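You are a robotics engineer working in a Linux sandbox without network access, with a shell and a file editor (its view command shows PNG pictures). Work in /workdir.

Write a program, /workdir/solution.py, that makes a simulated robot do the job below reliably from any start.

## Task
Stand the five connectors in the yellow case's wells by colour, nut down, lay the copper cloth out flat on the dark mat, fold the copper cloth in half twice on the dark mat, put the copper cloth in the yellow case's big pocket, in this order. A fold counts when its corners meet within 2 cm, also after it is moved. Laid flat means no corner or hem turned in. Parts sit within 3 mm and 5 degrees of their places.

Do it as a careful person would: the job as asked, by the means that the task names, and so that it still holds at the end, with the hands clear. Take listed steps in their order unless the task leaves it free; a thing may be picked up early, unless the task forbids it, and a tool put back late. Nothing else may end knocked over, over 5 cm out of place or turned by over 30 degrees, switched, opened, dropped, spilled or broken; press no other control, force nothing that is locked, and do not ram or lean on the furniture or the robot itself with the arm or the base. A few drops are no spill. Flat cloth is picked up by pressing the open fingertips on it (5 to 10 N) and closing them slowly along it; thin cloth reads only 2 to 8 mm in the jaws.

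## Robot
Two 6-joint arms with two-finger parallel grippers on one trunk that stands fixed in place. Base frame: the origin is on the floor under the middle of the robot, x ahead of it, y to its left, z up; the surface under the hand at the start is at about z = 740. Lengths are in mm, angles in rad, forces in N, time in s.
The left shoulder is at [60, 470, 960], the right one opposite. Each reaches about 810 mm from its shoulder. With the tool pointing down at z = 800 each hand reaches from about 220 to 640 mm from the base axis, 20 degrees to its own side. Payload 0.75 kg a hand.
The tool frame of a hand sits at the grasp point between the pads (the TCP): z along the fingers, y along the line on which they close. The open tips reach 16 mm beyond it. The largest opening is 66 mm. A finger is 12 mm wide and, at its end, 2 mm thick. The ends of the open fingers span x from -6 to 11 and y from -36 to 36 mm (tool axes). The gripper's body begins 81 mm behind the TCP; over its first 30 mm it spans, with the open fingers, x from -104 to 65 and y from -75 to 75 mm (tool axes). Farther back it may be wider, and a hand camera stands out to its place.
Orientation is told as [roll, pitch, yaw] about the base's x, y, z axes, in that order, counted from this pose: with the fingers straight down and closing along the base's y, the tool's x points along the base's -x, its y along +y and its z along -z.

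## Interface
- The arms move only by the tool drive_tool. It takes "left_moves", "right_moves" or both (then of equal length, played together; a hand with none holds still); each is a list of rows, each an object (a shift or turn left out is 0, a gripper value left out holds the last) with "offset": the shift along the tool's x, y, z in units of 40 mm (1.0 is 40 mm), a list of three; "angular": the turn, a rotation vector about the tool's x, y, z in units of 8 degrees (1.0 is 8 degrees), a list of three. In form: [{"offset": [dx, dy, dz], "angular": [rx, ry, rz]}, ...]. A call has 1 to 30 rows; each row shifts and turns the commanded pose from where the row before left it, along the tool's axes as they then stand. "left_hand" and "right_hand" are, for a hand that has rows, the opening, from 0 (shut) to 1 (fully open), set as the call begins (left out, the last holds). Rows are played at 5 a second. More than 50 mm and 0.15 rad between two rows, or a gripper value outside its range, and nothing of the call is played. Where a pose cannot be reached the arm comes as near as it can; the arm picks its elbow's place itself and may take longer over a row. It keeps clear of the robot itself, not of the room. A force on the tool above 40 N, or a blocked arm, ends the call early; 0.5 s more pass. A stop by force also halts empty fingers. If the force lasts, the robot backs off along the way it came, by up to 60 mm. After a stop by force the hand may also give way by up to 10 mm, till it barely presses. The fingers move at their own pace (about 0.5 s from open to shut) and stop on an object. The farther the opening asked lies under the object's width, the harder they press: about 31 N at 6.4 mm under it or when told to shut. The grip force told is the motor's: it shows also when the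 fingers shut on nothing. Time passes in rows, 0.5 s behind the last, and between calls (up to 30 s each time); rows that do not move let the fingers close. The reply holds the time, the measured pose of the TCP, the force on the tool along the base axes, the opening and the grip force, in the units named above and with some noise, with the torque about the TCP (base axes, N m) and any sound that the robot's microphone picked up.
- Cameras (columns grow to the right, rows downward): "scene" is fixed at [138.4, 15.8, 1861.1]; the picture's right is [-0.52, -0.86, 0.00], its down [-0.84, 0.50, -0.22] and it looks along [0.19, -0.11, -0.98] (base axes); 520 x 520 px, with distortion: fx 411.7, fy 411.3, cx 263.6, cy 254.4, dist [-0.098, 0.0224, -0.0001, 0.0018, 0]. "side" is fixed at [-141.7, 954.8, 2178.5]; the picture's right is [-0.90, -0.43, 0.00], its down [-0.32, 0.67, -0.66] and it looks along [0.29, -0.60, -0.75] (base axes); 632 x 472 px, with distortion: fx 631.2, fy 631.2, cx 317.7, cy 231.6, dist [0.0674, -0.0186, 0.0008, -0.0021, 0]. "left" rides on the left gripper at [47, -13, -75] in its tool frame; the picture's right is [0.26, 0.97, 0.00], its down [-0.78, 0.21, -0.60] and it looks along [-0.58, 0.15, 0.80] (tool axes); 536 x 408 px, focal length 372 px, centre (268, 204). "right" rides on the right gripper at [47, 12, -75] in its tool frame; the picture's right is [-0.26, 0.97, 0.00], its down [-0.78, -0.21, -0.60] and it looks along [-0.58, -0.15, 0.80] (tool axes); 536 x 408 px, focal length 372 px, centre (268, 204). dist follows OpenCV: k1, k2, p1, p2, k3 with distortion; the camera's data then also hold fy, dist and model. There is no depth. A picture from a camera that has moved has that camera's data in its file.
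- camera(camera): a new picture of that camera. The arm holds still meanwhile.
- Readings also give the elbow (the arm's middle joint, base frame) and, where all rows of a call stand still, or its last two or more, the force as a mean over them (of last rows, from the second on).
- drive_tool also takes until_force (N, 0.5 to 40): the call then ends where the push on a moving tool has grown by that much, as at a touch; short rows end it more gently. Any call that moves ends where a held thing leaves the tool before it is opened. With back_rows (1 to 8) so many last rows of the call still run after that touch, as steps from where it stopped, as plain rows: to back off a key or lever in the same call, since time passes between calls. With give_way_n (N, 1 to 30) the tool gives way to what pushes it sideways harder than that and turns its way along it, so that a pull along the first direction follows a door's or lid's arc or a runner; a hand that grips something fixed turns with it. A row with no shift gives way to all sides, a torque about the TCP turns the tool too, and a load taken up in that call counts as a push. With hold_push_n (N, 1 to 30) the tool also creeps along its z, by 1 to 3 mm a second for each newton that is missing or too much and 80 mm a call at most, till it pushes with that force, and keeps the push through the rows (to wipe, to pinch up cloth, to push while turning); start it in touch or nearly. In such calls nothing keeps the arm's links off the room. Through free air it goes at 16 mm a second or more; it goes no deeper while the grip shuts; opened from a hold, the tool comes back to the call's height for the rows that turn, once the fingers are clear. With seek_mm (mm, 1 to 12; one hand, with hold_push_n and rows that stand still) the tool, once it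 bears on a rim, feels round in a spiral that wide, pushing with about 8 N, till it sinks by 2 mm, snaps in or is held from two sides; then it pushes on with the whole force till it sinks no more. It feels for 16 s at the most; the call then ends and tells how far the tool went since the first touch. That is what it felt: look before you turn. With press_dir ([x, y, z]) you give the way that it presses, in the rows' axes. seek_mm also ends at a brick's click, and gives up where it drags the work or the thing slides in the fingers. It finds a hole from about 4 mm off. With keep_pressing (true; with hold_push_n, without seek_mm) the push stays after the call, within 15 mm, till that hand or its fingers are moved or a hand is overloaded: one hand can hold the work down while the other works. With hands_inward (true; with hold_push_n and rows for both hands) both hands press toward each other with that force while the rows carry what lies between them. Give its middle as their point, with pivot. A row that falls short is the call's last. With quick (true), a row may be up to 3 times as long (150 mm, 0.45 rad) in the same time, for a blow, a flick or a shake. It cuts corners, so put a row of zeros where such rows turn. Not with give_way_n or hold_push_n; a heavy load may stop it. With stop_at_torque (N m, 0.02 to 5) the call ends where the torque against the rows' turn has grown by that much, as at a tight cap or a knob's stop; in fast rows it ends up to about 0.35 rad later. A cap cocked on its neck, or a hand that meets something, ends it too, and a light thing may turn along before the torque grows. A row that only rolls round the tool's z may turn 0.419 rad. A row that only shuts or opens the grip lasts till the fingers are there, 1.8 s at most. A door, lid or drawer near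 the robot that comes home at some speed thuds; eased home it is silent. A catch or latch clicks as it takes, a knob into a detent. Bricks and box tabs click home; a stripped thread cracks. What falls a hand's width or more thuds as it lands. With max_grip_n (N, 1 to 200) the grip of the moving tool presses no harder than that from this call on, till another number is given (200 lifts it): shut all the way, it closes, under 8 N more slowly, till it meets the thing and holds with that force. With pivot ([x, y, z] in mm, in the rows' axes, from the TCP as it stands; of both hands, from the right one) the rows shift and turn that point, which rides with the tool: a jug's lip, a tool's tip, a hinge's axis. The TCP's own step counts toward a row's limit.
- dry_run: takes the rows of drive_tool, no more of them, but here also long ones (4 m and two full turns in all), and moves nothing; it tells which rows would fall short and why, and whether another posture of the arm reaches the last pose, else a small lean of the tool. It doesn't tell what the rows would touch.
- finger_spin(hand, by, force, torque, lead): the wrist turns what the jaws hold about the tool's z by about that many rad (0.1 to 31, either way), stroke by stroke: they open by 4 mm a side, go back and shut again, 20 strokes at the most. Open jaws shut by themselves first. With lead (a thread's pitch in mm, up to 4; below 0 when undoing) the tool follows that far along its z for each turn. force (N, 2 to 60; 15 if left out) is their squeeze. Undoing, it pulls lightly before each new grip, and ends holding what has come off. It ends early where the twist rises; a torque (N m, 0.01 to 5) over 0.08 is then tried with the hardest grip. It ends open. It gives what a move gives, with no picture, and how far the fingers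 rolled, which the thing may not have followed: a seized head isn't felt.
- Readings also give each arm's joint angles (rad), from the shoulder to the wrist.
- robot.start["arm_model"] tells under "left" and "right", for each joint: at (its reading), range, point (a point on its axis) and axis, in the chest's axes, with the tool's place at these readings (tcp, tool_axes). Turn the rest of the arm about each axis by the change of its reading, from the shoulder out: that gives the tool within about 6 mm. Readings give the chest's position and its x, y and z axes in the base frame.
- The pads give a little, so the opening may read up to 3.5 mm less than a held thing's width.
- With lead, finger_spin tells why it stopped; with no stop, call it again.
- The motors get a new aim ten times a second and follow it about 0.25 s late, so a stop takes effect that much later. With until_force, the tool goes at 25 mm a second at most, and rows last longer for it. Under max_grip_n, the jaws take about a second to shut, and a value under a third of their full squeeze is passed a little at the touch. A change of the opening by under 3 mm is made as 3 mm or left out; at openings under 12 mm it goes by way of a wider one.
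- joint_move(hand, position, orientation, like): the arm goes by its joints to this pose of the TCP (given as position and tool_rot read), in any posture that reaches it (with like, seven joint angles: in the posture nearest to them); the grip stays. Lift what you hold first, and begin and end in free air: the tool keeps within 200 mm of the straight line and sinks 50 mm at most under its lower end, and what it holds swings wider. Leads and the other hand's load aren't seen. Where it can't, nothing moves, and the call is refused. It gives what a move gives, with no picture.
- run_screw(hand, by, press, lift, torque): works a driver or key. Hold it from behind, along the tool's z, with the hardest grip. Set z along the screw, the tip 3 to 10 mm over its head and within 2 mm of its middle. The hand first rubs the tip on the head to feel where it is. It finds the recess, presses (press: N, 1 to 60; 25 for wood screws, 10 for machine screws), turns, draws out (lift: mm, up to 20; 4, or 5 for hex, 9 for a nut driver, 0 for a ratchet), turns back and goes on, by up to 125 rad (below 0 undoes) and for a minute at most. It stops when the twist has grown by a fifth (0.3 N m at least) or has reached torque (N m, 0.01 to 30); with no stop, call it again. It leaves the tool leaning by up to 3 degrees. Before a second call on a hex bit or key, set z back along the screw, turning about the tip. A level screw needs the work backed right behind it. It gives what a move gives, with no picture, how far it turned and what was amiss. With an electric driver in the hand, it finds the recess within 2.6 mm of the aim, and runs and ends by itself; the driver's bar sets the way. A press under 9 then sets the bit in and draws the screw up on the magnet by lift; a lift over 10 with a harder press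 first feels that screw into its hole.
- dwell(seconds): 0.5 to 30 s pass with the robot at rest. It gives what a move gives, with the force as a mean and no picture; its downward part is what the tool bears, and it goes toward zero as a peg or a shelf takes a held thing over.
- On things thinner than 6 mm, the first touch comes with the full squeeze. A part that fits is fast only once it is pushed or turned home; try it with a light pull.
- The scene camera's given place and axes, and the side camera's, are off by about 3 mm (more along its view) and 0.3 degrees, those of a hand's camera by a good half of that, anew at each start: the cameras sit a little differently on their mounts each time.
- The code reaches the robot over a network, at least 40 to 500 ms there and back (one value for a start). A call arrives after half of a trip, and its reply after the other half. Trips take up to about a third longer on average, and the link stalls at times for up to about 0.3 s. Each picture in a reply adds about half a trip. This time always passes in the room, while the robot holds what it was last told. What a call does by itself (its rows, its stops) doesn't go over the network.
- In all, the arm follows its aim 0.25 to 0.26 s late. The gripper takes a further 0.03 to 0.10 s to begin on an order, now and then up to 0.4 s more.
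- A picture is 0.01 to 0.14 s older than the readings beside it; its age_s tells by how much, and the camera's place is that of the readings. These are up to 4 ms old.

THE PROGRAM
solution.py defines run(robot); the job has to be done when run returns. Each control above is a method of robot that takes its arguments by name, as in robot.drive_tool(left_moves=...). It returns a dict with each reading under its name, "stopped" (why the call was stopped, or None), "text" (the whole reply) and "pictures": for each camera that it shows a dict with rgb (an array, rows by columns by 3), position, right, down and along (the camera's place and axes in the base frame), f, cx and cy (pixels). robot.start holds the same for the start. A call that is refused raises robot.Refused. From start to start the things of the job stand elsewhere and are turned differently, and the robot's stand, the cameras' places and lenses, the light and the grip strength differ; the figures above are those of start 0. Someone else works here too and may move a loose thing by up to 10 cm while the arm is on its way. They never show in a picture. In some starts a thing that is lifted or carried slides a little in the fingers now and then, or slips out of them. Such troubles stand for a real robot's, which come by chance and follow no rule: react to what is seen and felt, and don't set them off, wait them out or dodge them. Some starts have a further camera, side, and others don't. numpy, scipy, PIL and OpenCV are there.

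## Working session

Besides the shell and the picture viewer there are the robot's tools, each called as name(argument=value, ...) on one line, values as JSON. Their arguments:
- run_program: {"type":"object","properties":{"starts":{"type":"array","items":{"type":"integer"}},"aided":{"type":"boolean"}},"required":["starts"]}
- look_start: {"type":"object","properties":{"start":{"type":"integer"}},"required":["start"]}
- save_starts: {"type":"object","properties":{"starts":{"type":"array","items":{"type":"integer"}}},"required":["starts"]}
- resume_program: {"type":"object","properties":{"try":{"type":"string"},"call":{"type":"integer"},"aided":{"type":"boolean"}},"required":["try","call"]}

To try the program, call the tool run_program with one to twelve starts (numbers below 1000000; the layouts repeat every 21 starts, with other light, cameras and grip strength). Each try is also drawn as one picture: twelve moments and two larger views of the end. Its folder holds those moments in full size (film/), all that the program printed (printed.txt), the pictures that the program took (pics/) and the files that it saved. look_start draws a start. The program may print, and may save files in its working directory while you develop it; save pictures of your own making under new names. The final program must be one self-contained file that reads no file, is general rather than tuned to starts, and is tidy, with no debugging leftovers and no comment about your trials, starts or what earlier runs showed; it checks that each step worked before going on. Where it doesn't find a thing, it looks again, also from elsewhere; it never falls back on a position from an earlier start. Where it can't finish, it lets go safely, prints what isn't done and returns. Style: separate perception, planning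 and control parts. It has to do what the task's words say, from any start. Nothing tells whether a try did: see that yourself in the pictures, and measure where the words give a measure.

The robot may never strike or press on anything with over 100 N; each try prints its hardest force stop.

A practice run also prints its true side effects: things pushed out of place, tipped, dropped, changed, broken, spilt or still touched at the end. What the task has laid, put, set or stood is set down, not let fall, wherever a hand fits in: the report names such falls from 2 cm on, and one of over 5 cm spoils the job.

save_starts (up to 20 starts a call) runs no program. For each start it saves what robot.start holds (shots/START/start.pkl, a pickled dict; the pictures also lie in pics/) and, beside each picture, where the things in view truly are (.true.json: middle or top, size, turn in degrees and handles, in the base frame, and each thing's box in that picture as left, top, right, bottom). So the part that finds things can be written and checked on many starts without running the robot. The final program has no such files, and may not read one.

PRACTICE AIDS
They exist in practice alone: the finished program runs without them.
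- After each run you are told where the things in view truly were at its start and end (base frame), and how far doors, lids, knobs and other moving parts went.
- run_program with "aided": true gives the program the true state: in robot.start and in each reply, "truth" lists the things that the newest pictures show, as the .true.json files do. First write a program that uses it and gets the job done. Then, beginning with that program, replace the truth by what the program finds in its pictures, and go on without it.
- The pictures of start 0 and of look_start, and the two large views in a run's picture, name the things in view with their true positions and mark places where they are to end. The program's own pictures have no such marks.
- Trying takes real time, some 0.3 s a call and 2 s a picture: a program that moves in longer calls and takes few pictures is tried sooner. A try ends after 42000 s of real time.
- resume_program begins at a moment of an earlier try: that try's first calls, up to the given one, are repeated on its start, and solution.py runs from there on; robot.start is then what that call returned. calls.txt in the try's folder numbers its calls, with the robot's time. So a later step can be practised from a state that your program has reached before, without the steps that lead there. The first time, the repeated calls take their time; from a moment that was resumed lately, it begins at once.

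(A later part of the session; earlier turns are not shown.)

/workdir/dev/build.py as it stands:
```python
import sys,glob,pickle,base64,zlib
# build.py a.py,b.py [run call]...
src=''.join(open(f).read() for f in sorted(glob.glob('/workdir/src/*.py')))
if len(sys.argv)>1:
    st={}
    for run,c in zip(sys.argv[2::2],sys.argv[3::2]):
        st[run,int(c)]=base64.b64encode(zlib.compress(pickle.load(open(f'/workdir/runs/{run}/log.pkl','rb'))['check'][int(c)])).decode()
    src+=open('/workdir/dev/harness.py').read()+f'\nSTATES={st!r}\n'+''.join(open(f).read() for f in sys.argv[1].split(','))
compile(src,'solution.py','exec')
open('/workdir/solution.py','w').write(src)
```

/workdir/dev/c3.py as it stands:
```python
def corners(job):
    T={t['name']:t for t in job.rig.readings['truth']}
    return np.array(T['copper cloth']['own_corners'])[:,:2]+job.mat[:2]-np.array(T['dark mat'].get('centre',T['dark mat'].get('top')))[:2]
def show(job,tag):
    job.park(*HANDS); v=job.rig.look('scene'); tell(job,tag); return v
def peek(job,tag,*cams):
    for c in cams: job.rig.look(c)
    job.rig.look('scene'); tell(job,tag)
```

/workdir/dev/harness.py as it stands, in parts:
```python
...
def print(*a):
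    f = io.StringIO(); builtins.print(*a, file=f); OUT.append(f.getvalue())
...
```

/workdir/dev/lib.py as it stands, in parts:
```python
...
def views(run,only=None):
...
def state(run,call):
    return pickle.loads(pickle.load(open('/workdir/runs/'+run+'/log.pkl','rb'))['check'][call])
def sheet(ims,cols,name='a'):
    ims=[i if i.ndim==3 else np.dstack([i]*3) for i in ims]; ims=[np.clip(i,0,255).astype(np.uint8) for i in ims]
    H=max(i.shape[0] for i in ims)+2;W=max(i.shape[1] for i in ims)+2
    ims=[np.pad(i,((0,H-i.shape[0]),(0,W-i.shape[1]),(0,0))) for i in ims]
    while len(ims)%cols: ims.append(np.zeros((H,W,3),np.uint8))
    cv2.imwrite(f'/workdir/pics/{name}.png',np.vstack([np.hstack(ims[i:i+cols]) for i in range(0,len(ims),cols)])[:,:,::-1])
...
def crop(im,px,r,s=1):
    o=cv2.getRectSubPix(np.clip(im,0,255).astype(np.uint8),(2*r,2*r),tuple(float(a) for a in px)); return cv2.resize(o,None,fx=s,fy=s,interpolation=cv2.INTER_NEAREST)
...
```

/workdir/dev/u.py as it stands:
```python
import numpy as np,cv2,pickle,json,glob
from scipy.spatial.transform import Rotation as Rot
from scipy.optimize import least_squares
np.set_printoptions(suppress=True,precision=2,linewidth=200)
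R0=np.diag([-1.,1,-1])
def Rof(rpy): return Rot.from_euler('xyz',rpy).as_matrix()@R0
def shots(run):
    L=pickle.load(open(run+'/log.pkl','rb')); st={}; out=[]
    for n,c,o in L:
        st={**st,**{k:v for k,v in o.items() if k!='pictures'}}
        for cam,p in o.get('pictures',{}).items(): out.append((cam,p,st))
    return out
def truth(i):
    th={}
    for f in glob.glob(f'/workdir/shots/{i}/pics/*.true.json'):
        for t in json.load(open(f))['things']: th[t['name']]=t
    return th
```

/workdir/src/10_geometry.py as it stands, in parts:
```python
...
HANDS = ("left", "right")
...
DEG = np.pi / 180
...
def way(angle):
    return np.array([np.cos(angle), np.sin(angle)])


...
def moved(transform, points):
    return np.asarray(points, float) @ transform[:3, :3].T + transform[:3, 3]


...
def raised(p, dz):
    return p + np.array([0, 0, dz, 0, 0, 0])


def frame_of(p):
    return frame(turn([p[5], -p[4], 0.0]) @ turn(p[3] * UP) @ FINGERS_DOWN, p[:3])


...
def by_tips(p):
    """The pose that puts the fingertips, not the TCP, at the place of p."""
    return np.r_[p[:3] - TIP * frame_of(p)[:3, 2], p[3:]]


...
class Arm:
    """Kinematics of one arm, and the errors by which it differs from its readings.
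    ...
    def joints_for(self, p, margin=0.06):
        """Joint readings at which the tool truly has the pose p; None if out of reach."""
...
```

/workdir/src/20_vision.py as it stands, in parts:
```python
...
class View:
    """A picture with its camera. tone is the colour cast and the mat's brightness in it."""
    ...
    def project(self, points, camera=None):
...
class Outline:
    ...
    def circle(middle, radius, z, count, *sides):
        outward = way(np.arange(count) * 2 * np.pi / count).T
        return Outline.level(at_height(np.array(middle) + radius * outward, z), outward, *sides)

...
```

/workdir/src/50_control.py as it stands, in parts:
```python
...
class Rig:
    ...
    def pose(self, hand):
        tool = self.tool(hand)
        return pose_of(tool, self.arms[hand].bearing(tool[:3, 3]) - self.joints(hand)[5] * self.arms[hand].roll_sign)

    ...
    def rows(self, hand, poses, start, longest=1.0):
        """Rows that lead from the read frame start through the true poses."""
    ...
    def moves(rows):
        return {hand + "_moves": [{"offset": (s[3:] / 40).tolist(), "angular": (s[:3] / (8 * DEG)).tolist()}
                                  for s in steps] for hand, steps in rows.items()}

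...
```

View /workdir/pics/a.png

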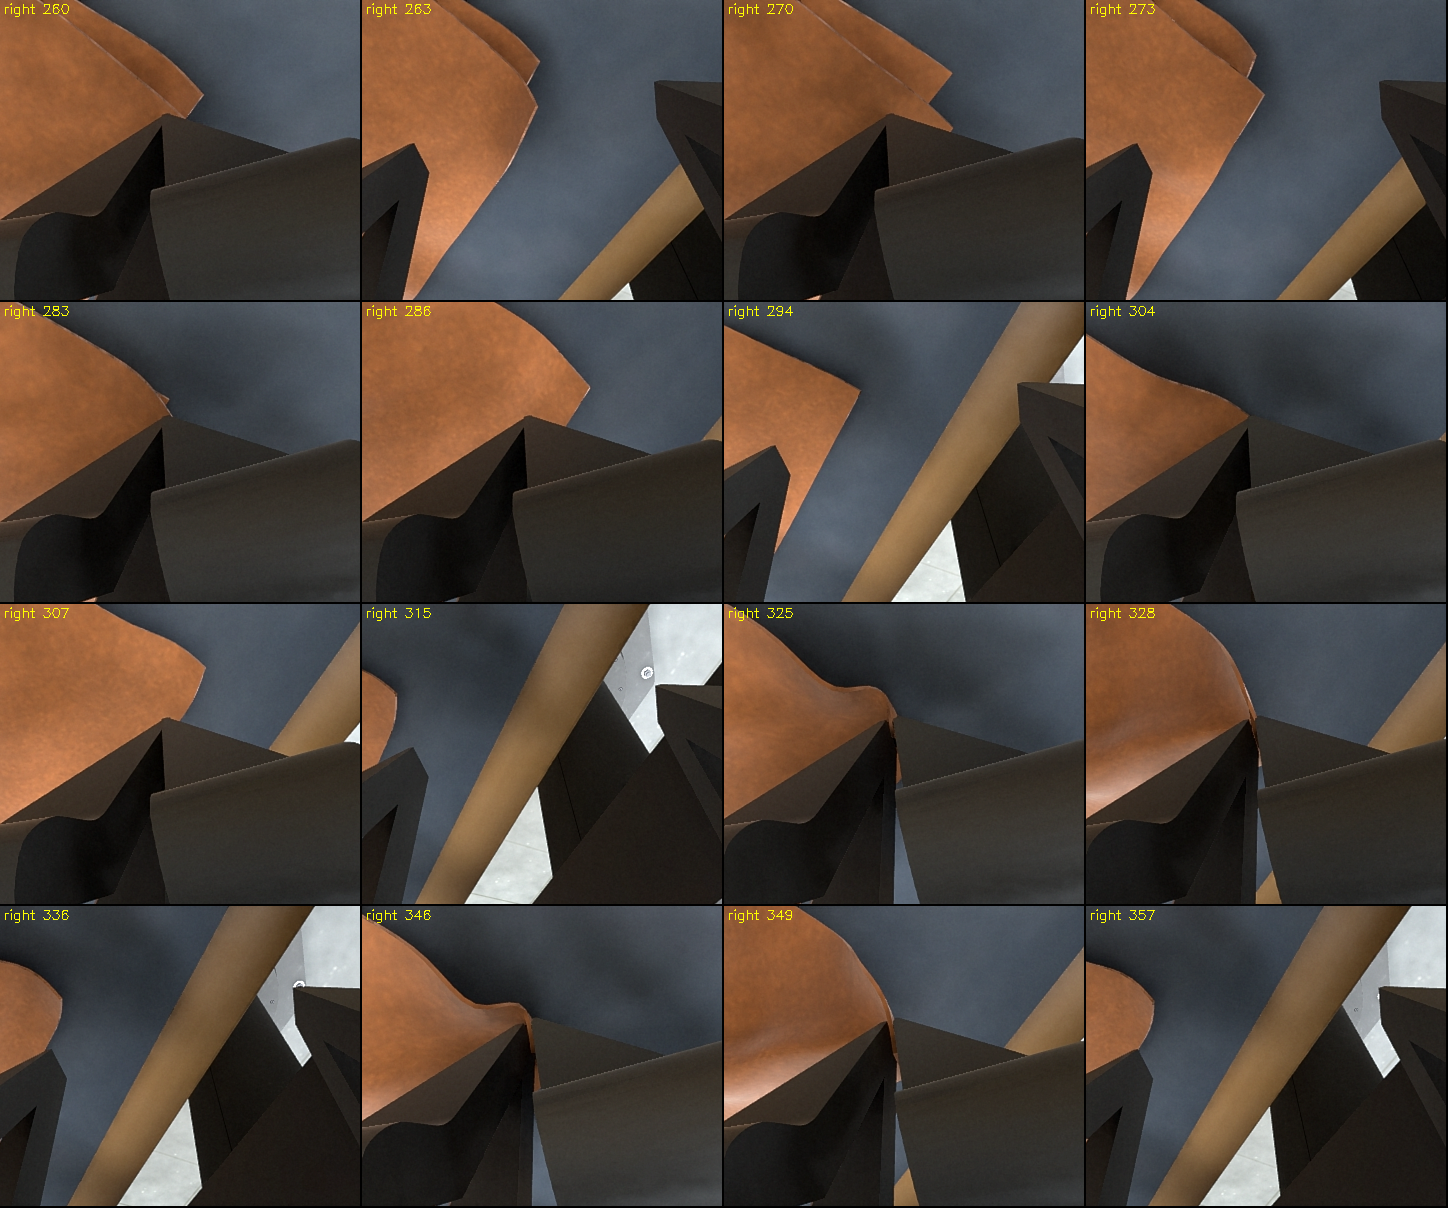

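```bash
cd /workdir; cat > dev/e15.py <<'E'
import re
def experiment(job):
    rig=job.rig
    for hand,y,sg in (('left',130,-1),('right',-130,1)):
        for lean in ((0,0),(0.25,0.25),(0.5,0.5),(0.3,0.7),(0,0.7)):
            out=[]
            for yaw in (-135,-90,-45,0,45,70,90,110,135):
                L=np.array(lean)*(1,sg); p=by_tips(pose((200,y),750,sg*yaw*DEG,L)); q=by_tips(pose((380,y),750,sg*yaw*DEG,L))
                if rig.arms[hand].joints_for(q) is None: out.append('%d:-'%yaw); continue
                path=[rig.pose(hand),raised(q,150),q]; P=[a+(b-a)*k/4 for a,b in zip(path,path[1:]) for k in (1,2,3,4)]+[q+(p-q)*k/18 for k in range(1,19)]
                r=rig.robot.dry_run(**rig.moves({hand:rig.rows(hand,P,rig.aims[hand],np.inf)}))
                if yaw==0 and lean==(0.5,0.5): print(r)
                m=re.findall(r'row (\d+)',r['text']); s=re.findall(r'short by ([\d.]+) mm',r['text'])
                out.append('%d:%s/%s'%(yaw,m and 380-10*(int(m[0])-8),s[:1]))
            print(hand,lean,' '.join(out))
E
cd dev; python3 build.py c3.py,e15.py 030_start10 253
```

```text
(no output)
```

resume_program(try="030_start10", call=253, aided=true)

```text
start 10: the program ran to its end; ended at 517 s after 60 calls; force stops 0; side effects: none; picture: runs/035_start10/film.png
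truly, at the start (base frame, mm): red attenuator middle [260.0, -393.0, 768.0], turned -94.0 degrees; orange attenuator middle [312.0, -530.0, 768.0], turned 177.0 degrees; blue attenuator middle [239.0, -267.0, 768.0], turned -89.0 degrees; white finned load middle [295.0, -594.0, 769.0], turned 68.0 degrees; green stub aerial middle [258.0, -348.0, 780.0], turned -85.0 degrees; copper cloth middle [457.0, 287.0, 759.0], its own corners [[514.0, 366.0, 754.0], [463.0, 298.0, 741.0], [391.0, 175.0, 743.0], [511.0, 325.0, 747.0]], 21% lying open; dark mat top [430.0, -30.0, 742.0], turned -90.0 degrees; yellow case's big pocket top [465.0, -375.0, 744.0], turned -90.0 degrees; yellow case middle [435.0, -375.0, 757.0], turned -90.0 degrees
truly, at the end (base frame, mm): red attenuator middle [260.0, -393.0, 768.0], turned -94.0 degrees; orange attenuator middle [312.0, -530.0, 768.0], turned 177.0 degrees; blue attenuator middle [239.0, -267.0, 768.0], turned -89.0 degrees; white finned load middle [295.0, -594.0, 769.0], turned 68.0 degrees; green stub aerial middle [258.0, -348.0, 780.0], turned -85.0 degrees; copper cloth middle [385.0, 15.0, 745.0], its own corners [[334.0, 172.0, 743.0], [301.0, -141.0, 753.0], [299.0, -129.0, 761.0], [324.0, 164.0, 743.0]], 50% lying open; dark mat top [430.0, -30.0, 742.0], turned -90.0 degrees; yellow case's big pocket top [465.0, -375.0, 744.0], turned -90.0 degrees
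```

```bash
cd /workdir/dev; grep -v unreach ../runs/$(ls -t ../runs | head -1)/log.txt | cut -c1-900
```

```text
resumed ('030_start10', 253) 506.8 506.9
left (0, 0) -135:- -90:240/['5.0'] -45:230/['4.0'] 0:220/['7.0'] 45:220/['10.0'] 70:240/['4.0'] 90:240/['4.0'] 110:240/['5.0'] 135:230/['5.0']
left (0.25, 0.25) -135:- -90:260/['11.0'] -45:250/['11.0'] 0:250/['8.0'] 45:250/['7.0'] 70:260/['10.0'] 90:260/['11.0'] 110:260/['13.0'] 135:260/['4.0']
left (0.5, 0.5) -135:- -90:- -45:- 0:- 45:- 70:- 90:- 110:- 135:-
left (0.3, 0.7) -135:280/['13.0'] -90:260/['13.0'] -45:250/['10.0'] 0:250/['10.0'] 45:260/['4.0'] 70:270/['6.0'] 90:- 110:- 135:-
left (0, 0.7) -135:260/['5.0'] -90:240/['5.0'] -45:230/['4.0'] 0:220/['13.0'] 45:220/['9.0'] 70:240/['4.0'] 90:240/['5.0'] 110:240/['5.0'] 135:-
right (0, 0) -135:- -90:210/['6.0'] -45:210/['12.0'] 0:[]/[] 45:210/['11.0'] 70:210/['12.0'] 90:210/['6.0'] 110:210/['12.0'] 135:210/['12.0']
right (0.25, 0.25) -135:- -90:260/['10.0'] -45:250/['12.0'] 0:250/['10.0'] 45:250/['5.0'] 70:260/['10.0'] 90:260/['11.0'] 110:260/['12.0'] 135:260/['5.0']
right (0.5, 0.5) -135:- -90:- -45:- 0:- 45:- 70:- 90:- 110:- 135:-
right (0.3, 0.7) -135:290/['4.0'] -90:270/['4.0'] -45:250/['11.0'] 0:250/['11.0'] 45:250/['11.0'] 70:270/['7.0'] 90:- 110:- 135:-
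right (0, 0.7) -135:260/['7.0'] -90:240/['7.0'] -45:230/['8.0'] 0:230/['4.0'] 45:220/['10.0'] 70:240/['6.0'] 90:240/['6.0'] 110:240/['9.0'] 135:-
```

```bash
cd /workdir/dev; cat > t20.py <<'E'
from lib import *
st=state('030_start10',253)
rd=st['rig']['readings']; arms={h:Arm(rd['arm_model'][h],np.array(rd['chest position'])) for h in HANDS}
a=arms['right']
for xy in [(305,-130),(305,-190),(305,-100)]:
  for mag in (.3,.45,.6,.75):
    out=[]
    for d in (45,65,90):
        q=a.joints_for(by_tips(pose(xy,750,100*DEG,mag*way(d*DEG))))
        out.append(None if q is None else (q[1:]/DEG).round().astype(int).tolist())
    print(xy,mag,out)
E
python3 t20.py
```

```text
(305, -130) 0.3 [[26, 119, -10, 18, -35], [26, 119, 12, 18, -58], [28, 116, 27, 26, -75]]
(305, -130) 0.45 [None, [25, 126, 56, 7, -103], [27, 121, 56, 22, -105]]
(305, -130) 0.6 [None, None, [28, 125, 85, 25, -138]]
(305, -130) 0.75 [None, None, [31, 128, 104, 33, -159]]
(305, -190) 0.3 [[21, 130, -7, 12, -44], [21, 129, 24, 14, -77], [23, 126, 34, 23, -89]]
(305, -190) 0.45 [None, [21, 135, 93, 9, -148], [23, 130, 64, 23, -122]]
(305, -190) 0.6 [None, None, [25, 133, 87, 28, -149]]
(305, -190) 0.75 [None, None, [28, 135, 100, 37, -166]]
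(305, -100) 0.3 [[29, 113, -11, 21, -32], [29, 113, 8, 21, -52], [30, 111, 23, 28, -68]]
(305, -100) 0.45 [[28, 120, -41, 10, -1], [28, 120, 34, 8, -79], [30, 116, 50, 22, -97]]
(305, -100) 0.6 [[28, 126, -129, 11, 87], None, [30, 121, 82, 24, -131]]
(305, -100) 0.75 [[30, 131, -151, 25, 111], None, [32, 124, 104, 31, -155]]
```

```bash
cd /workdir/runs; for i in 0 1 2 3 4 5 6 7 8 9 10 11; do echo -n "$i: "; grep -h "STEP" 024_start$i/log.txt | cut -c6-42 | tr '\n' '|'; echo; done; cat ../dev/e11.py; cat ../dev/t15.py; cat ../dev/t16.py
```

```text
0: share 0.19 length 235 height 119 [(ar|share 0.38 length 417 height 100 [(ar|share 0.51 length 447 height 197 [(ar|share 0.48 length 432 height 218 [(ar|share 0.55 length 415 height 208 [(ar|
1: share 0.20 length 227 height 98 [(arr|share 0.35 length 400 height 98 [(arr|share 0.43 length 444 height 177 [(ar|share 0.41 length 413 height 177 [(ar|share 0.46 length 425 height 182 [(ar|
2: share 0.22 length 226 height 95 [(arr|share 0.35 length 416 height 78 [(arr|share 0.38 length 427 height 159 [(ar|share 0.51 length 435 height 201 [(ar|share 0.52 length 418 height 229 [(ar|
3: share 0.17 length 222 height 101 [(ar|share 0.31 length 320 height 104 [(ar|share 0.43 length 368 height 106 [(ar|share 0.37 length 368 height 125 [(ar|share 0.37 length 387 height 101 [(ar|
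4: share 0.23 length 234 height 103 [(ar|share 0.38 length 410 height 118 [(ar|share 0.44 length 428 height 181 [(ar|share 0.43 length 372 height 218 [(ar|share 0.30 length 293 height 142 [(ar|
5: share 0.17 length 222 height 90 [(arr|share 0.34 length 419 height 82 [(arr|share 0.46 length 444 height 196 [(ar|share 0.44 length 394 height 222 [(ar|share 0.51 length 425 height 209 [(ar|
6: share 0.20 length 248 height 121 [(ar|share 0.38 length 417 height 109 [(ar|share 0.45 length 445 height 187 [(ar|share 0.40 length 409 height 213 [(ar|share 0.46 length 432 height 206 [(ar|
7: share 0.16 length 222 height 87 [(arr|share 0.37 length 371 height 109 [(ar|share 0.38 length 315 height 122 [(ar|share 0.35 length 365 height 108 [(ar|share 0.39 length 382 height 124 [(ar|
8: share 0.19 length 232 height 100 [(ar|share 0.30 length 307 height 85 [(arr|share 0.29 length 323 height 80 [(arr|share 0.29 length 347 height 78 [(arr|share 0.32 length 368 height 92 [(arr|
9: share 0.21 length 228 height 97 [(arr|share 0.46 length 421 height 96 [(arr|share 0.51 length 447 height 201 [(ar|share 0.48 length 433 height 203 [(ar|share 0.74 length 418 height 210 [(ar|
10: share 0.20 length 226 height 94 [(arr|share 0.36 length 418 height 117 [(ar|share 0.52 length 451 height 214 [(ar|share 0.48 length 427 height 215 [(ar|share 0.62 length 409 height 218 [(ar|
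11: share 0.21 length 236 height 100 [(ar|share 0.33 length 409 height 89 [(arr|share 0.54 length 448 height 215 [(ar|share 0.49 length 434 height 218 [(ar|share 0.49 length 435 height 207 [(ar|
def experiment(job):
    if not STATES: job.survey()
    print('mat',job.mat,'case',job.case)
    S=Spreading(job); out=[]
    for k in range(6):
        shape=S.shape(); tell(job,'state'); t=cloth_truth(job); out.append('%d:%.2f'%(NCALL[0],t['lies_open'] if t else -1))
        if k==5 or (t and t['lies_open']>0.965): break
        try: S.step(shape)
        except Setback as e:
            print('SETBACK',e); out.append('S'); S.drop_hold()
    builtins.print(*out)
from lib import *
# shapes on scene views: t15.py run-glob [cols]
ims=[]; pl=Plan((200,-330),(700,470),2.6); cols=int(sys.argv[2]); lo=int(sys.argv[3]) if len(sys.argv)>3 else 10
for r in sorted(glob.glob('/workdir/runs/'+sys.argv[1]),key=lambda r:int(r.split('start')[1])):
    r=os.path.basename(r); V=views(r,lambda d:d['call']>=lo and d['camera']=='scene' and d['poses']['left'][1]>600 and d['poses']['right'][1]<-600)
    row=[]
    for v in V:
        im=np.clip(ortho(v,pl)*1.5,0,255).astype(np.uint8); S=Shape.seen_in(v); cell=lambda p:tuple(np.rint(pl.to_cells(p)).astype(int))
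        t=[t for t in v.info['truth'] or [] if 'cloth' in t['name']]
        for c in (t[0]['own_corners'] if t else []): cv2.circle(im,cell(c),3,(0,255,0),1)
        if S:
            for k in S.tips()[:5]:
                if k.flaw<15: cv2.line(im,cell(k.xy),cell(k.xy+k.outward*(45-2.5*k.flaw)),(255,255,255),1)
        row.append(txt(up(im),'%s %d %.2f/%s'%(r.split('start')[1],v.call,S.share if S else 0,t[0]['lies_open'] if t else '')))
    ims+=row+[np.zeros((5,5,3))]*(-len(row)%cols)
sheet(ims,cols)
from lib import *
# t16.py cols run:call ...
ims=[]; pl=Plan((215,-270),(655,250),1.0)
for a in sys.argv[2:]:
    r,c=a.split(':'); V=views(r,lambda d:d['camera']=='scene' and (c=='e' or d['call']==int(c)))[-1:]
    for v in V:
        im=np.clip(v.sample(v.rgb,v.project(at_height(pl.xy,744)))*1.6,0,255).astype(np.uint8); cell=lambda p:tuple(np.rint(pl.to_cells(p)).astype(int))
        t=[t for t in v.info['truth'] or [] if 'cloth' in t['name']]
        for k in (t[0]['own_corners'] if t else []): cv2.circle(im,cell(k),3,(0,255,0),1)
        ims.append(txt(up(im),'%s %d %s'%(r,v.call,t[0]['lies_open'] if t else '')))
sheet(ims,int(sys.argv[1]))
```

```bash
cd /workdir/dev; cat > t21.py <<'E'
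from lib import *
ims=[]
def draw(v,tool,r=60,s=5):
    pts=np.array([[0,0,16],[0,0,-81],[65,0,-96],[-104,0,-96],[0,75,-96],[0,-75,-96],[0,0,-200],[47,0,-75]],float)
    px=v.project(moved(tool,pts)); c=np.rint(px[1]); im=crop(np.clip(v.rgb*2.2,0,255),c-.5,r,s)
    for k,p in enumerate(px): q=tuple(np.rint((p-c+r+.5)*s-.5).astype(int)); cv2.circle(im,q,3,(0,255,0),-1); cv2.putText(im,str(k),q,0,.5,(255,255,0),1)
    return im
for run,call in (('033_start10',272),('032_start10',272)):
    v=views(run,lambda d:d['call']==call)[0]
    ims.append(draw(v,frame_of(v.info['poses']['right']),75,4))
p=json.load(open('/workdir/start0/pics/000_side.json')); p['rgb']=cv2.imread('/workdir/start0/pics/000_side.png')[:,:,::-1]; v=View(p,None); v.frame=v.read_frame
ims.append(draw(v,frame_of(pose((351.2,-13.6),951.1)),75,4))
sheet(ims,3)
E
python3 t21.py
```

```text
(no output)
```

View /workdir/pics/a.png

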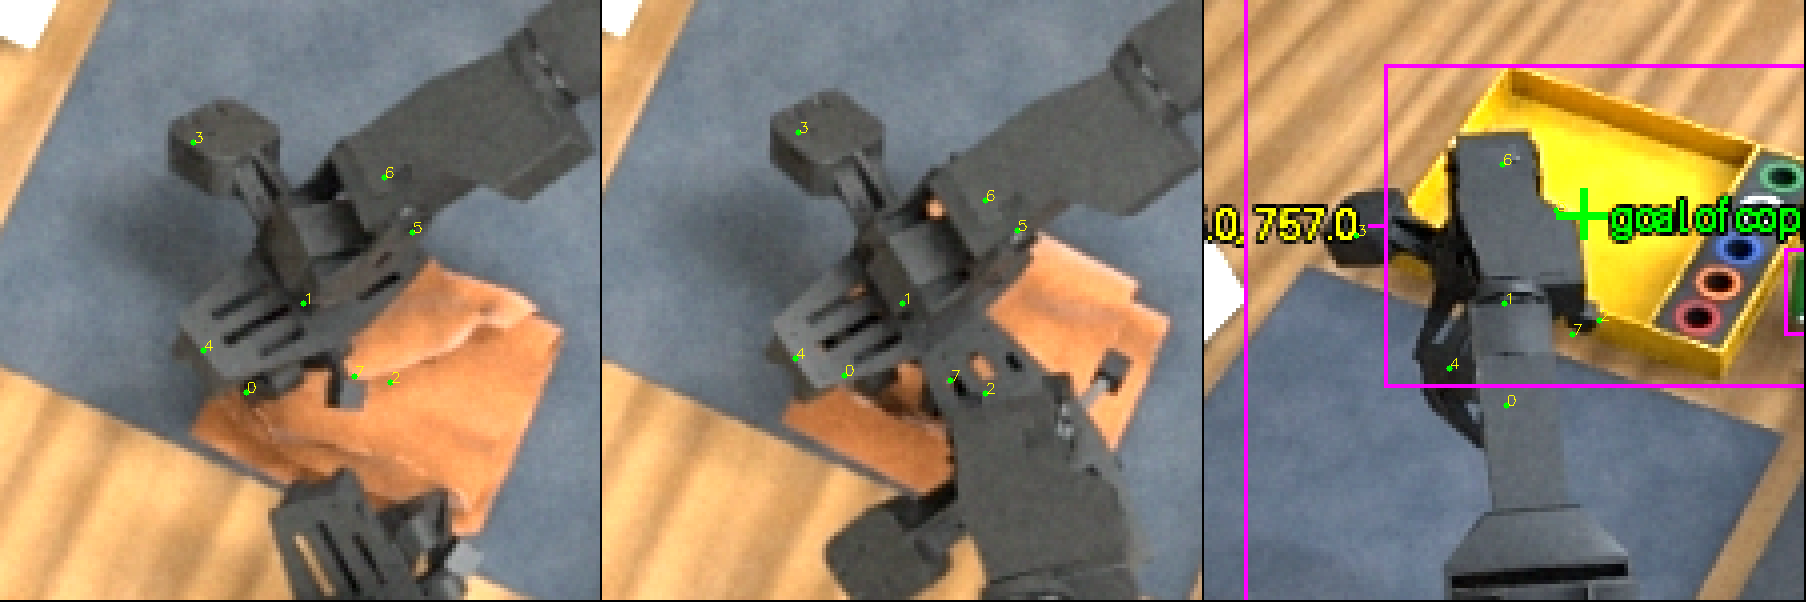

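```bash
cd /workdir; cat src/20_vision.py | sed -n 1,200p
```

```text
# ======================================================================================
# Perception: pictures, colours and the landmarks (mat and case)
# ======================================================================================

SLATE, WOOD, YELLOW, RED, ORANGE, BLUE, GREEN, COPPER, WHITE, DARK, UNSEEN = range(11)
SLATE_CHROMA = (-0.10, -0.10)
# What the labels look like, as log(red / green) and log(green / blue).
SAMPLES = [(SLATE, SLATE_CHROMA), (WOOD, (0.27, 0.42)), (COPPER, (0.50, 0.48)),
           (YELLOW, (0.24, 1.25)), (YELLOW, (0.22, 1.9)), (RED, (1.30, 0.05)), (RED, (1.35, 0.6)),
           (ORANGE, (0.78, 0.95)), (ORANGE, (0.8, 1.4)), (ORANGE, (0.85, 2.0)),
           (BLUE, (-0.70, -0.70)), (BLUE, (-0.35, -0.62)), (GREEN, (-0.95, 0.55)), (GREEN, (-0.6, 1.0))]
LEAST_CONTRAST = 0.15
COLOUR = {"green": GREEN, "white": WHITE, "blue": BLUE, "orange": ORANGE, "red": RED}


def any_of(*labels):
    return sum(1 << k for k in labels)


def none_of(*labels):
    return any_of(*range(UNSEEN)) & ~any_of(*labels)


class View:
    """A picture with its camera. tone is the colour cast and the mat's brightness in it."""

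    def __init__(self, picture, tone=None):
        self.rgb = picture["rgb"].astype(np.float32)
        self.logs = np.log(cv2.GaussianBlur(self.rgb, (0, 0), 0.7) + 4)
        self.focal = np.array([picture["f"], picture.get("fy", picture["f"])])
        self.centre = np.array([picture["cx"], picture["cy"]]) - 0.5
        self.lens = np.array(picture.get("dist", np.zeros(5)), float)
        axes = np.array([picture["right"], picture["down"], picture["along"]]).T
        self.read_frame = frame(Rotation.from_matrix(axes).as_matrix(), picture["position"])
        self.frame = self.read_frame
        self.joints = self.tool = None
        self.set_tone((0.0, 0.0, 65.0) if tone is None else tone)

    def set_tone(self, tone):
        self.tone = tone
        logs = self.logs
        self.chroma = logs[..., :2] - logs[..., 1:] - np.float32(tone[:2])
        self.light = (np.exp(logs.max(-1)) - 4) / np.float32(tone[2])
        a, b = self.chroma[..., 0], self.chroma[..., 1]
        nearest = np.argmin([(a - p) ** 2 + (b - q) ** 2 for _, (p, q) in SAMPLES], 0)
        labels = np.array([label for label, _ in SAMPLES], np.uint8)[nearest]
        labels[(labels == SLATE) & (self.light > 1.6)] = WHITE
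        labels[self.light < np.where(np.isin(labels, (RED, BLUE, GREEN)), 0.35, 0.56)] = DARK
        self.labels = labels

    @property
    def eye(self):
        return self.frame[:3, 3]

    def project(self, points, camera=None):
        camera = self.frame if camera is None else camera
        local = (np.asarray(points, float) - camera[:3, 3]) @ camera[:3, :3]
        flat = np.clip(local[..., :2] / np.maximum(local[..., 2:], 1e-3), -3, 3)
        if self.lens.any():
            k1, k2, p1, p2, k3 = self.lens
            x, y = flat[..., 0], flat[..., 1]
            r = np.minimum(x * x + y * y, 1.2)
            gain = 1 + r * (k1 + r * (k2 + r * k3))
            flat = np.stack([x * gain + 2 * p1 * x * y + p2 * (r + 2 * x * x),
                             y * gain + 2 * p2 * x * y + p1 * (r + 2 * y * y)], -1)
        return flat * self.focal + self.centre

    def rays(self, pixels):
        flat = (np.asarray(pixels, float) - self.centre) / self.focal
        if self.lens.any() and flat.size:
            flat = cv2.undistortPoints(flat.reshape(-1, 1, 2), np.eye(3), self.lens).reshape(flat.shape)
        return at_height(flat, 1.0) @ self.frame[:3, :3].T

    def on_plane(self, pixels, z):
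        rays = self.rays(pixels)
        return self.eye + rays * ((z - self.eye[2]) / np.minimum(rays[..., 2:], -1e-3))

    def pick(self, image, pixels, outside):
        """Values of an image of this view at the nearest pixels."""
        rows, columns = image.shape[:2]
        x, y = np.rint(pixels[..., 0]).astype(int), np.rint(pixels[..., 1]).astype(int)
        values = image[np.clip(y, 0, rows - 1), np.clip(x, 0, columns - 1)]
        values[(x < 0) | (x >= columns) | (y < 0) | (y >= rows)] = outside
        return values

    def shows(self, pixels, label_sets):
        return (label_sets >> self.pick(self.labels, pixels, UNSEEN).astype(int)) & 1 > 0

    def contrast(self, pixels, others):
        return norm(self.pick(self.logs, pixels, 0) - self.pick(self.logs, others, 0))

    def sample(self, image, pixels):
        return cv2.remap(image, pixels.astype(np.float32), None, cv2.INTER_LINEAR,
                         borderMode=cv2.BORDER_REPLICATE)

    def tone_on(self, mat):
        """Colour cast and brightness as the mat shows them; None if too little of it shows."""
        grid = np.mgrid[-170:171:10, -170:171:10].reshape(2, -1).T
        pixels = self.project(at_height(placed(mat, grid), MAT_Z))
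        pixels = pixels[self.shows(pixels, any_of(SLATE))]
        if len(pixels) < 150:
            return None
        cast = np.median(self.pick(self.chroma, pixels, 0), 0) - SLATE_CHROMA + self.tone[:2]
        return (*cast, np.percentile(self.pick(self.light, pixels, 0), 65) * self.tone[2])


class Outline:
    """Points on edges, with the ways outward and along, and the colours on either side."""

    def __init__(self, points, outward, along, inside, outside, rim=False):
        self.points, self.outward, self.along = points, outward, along
        self.inside, self.outside, self.rim = (np.broadcast_to(part, len(points))
                                               for part in (inside, outside, rim))

    @staticmethod
    def level(points, outward, *sides):
        return Outline(points, at_height(outward, 0.0), at_height(left_of(outward), 0.0), *sides)

    @staticmethod
    def box(half, z, count, *sides):
        along = np.linspace(0.04, 0.96, count)[:, None]
        corners = SQUARE * half
        ends = list(zip(corners, np.roll(corners, -1, 0)))
        points = np.vstack([a + along * (b - a) for a, b in ends])
        outward = np.repeat([-left_of(unit(b - a)) for a, b in ends], count, 0)
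        return Outline.level(at_height(points, z), outward, *sides)

    @staticmethod
    def circle(middle, radius, z, count, *sides):
        outward = way(np.arange(count) * 2 * np.pi / count).T
        return Outline.level(at_height(np.array(middle) + radius * outward, z), outward, *sides)

    def parts(self):
        return self.points, self.outward, self.along, self.inside, self.outside, self.rim

    def __add__(self, other):
        return Outline(*(np.concatenate(pair) for pair in zip(self.parts(), other.parts())))

    def __getitem__(self, which):
        return Outline(*(part[which] for part in self.parts()))

    def moved(self, transform):
        rotation = transform[:3, :3].T
        return Outline(moved(transform, self.points), self.outward @ rotation, self.along @ rotation,
                       *self.parts()[3:])

    def at(self, place):
        return self.moved(twist(np.r_[0, 0, place[2], place[:2], 0]))

    def usable(self, view):
        """False where a rim's own wall shows behind it, or a point lies behind the camera."""
        to_eye = view.eye - self.points
        facing = (to_eye * self.outward).sum(1) > -5
        return ~(self.rim & facing) & (to_eye @ view.frame[:3, 2] < -20)

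    def in_view(self, view, camera=None):
        """Pixels of the points, and the outward normals in the picture."""
        pixels = view.project(self.points, camera)
        along = view.project(self.points + self.along, camera) - pixels
        outward = view.project(self.points + self.outward, camera) - pixels
        normals = left_of(unit(along))
        return pixels, normals * np.sign((normals * outward).sum(1))[:, None]

    def find(self, view, reach, camera=None):
        """Searches across each edge. Gives which were found, their pixels and their normals."""
        pixels, normals = self.in_view(view, camera)
        steps = np.arange(-reach - 3, reach + 3.01, 0.5)
        line = pixels[:, None] + steps[None, :, None] * normals[:, None]
        colours = view.sample(view.rgb, line)
        slope = np.pad(norm(colours[:, 2:] - colours[:, :-2]), ((0, 0), (1, 1)))
        fits = np.pad(view.shows(line, self.inside[:, None])[:, :-10]
                      & view.shows(line, self.outside[:, None])[:, 10:], ((0, 0), (5, 5)))
        nearest = steps[np.where(fits, np.abs(steps), np.inf).argmin(1)]
        peak = np.where(fits & (np.abs(steps - nearest[:, None]) < 4), slope, -1).argmax(1)
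        window = np.clip(peak, 3, len(steps) - 4)[:, None] + np.arange(-3, 4)
        weights = np.take_along_axis(slope, window, 1)
        weights = np.maximum(weights - 0.3 * weights[:, 3:4], 0) + 1e-9
        shift = (weights * steps[window]).sum(1) / weights.sum(1)
        pixels = pixels + shift[:, None] * normals
        sharp = view.contrast(pixels - 2 * normals, pixels + 2 * normals) > LEAST_CONTRAST
        return fits.any(1) & sharp & self.usable(view), pixels, normals

    def agreeing(self, view):
        """Which of the points lie on an edge with their colours."""
        found, pixels, _ = self.find(view, 3)
        return found & (norm(pixels - view.project(self.points)) < 1.6)

    def shares(self, view, shifts, width):
        """For each shift, the share of points that then have their colours width mm to either side."""
        inner, outer = (view.project(self.points + side * self.outward + shifts[:, None])
                        for side in (-width, width))
        fits = view.shows(inner, self.inside) & view.shows(outer, self.outside)
        return (fits & (view.contrast(inner, outer) > 1.5 * LEAST_CONTRAST) & self.usable(view)).mean(1)

    def best_shift(self, view, reach, step):
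        """The level shift under which most points find their colours, and their share."""
        shifts = at_height(np.mgrid[-reach:reach + 0.1:step, -reach:reach + 0.1:step].reshape(2, -1).T, 0.0)
        shares = self.shares(view, shifts, step)
```

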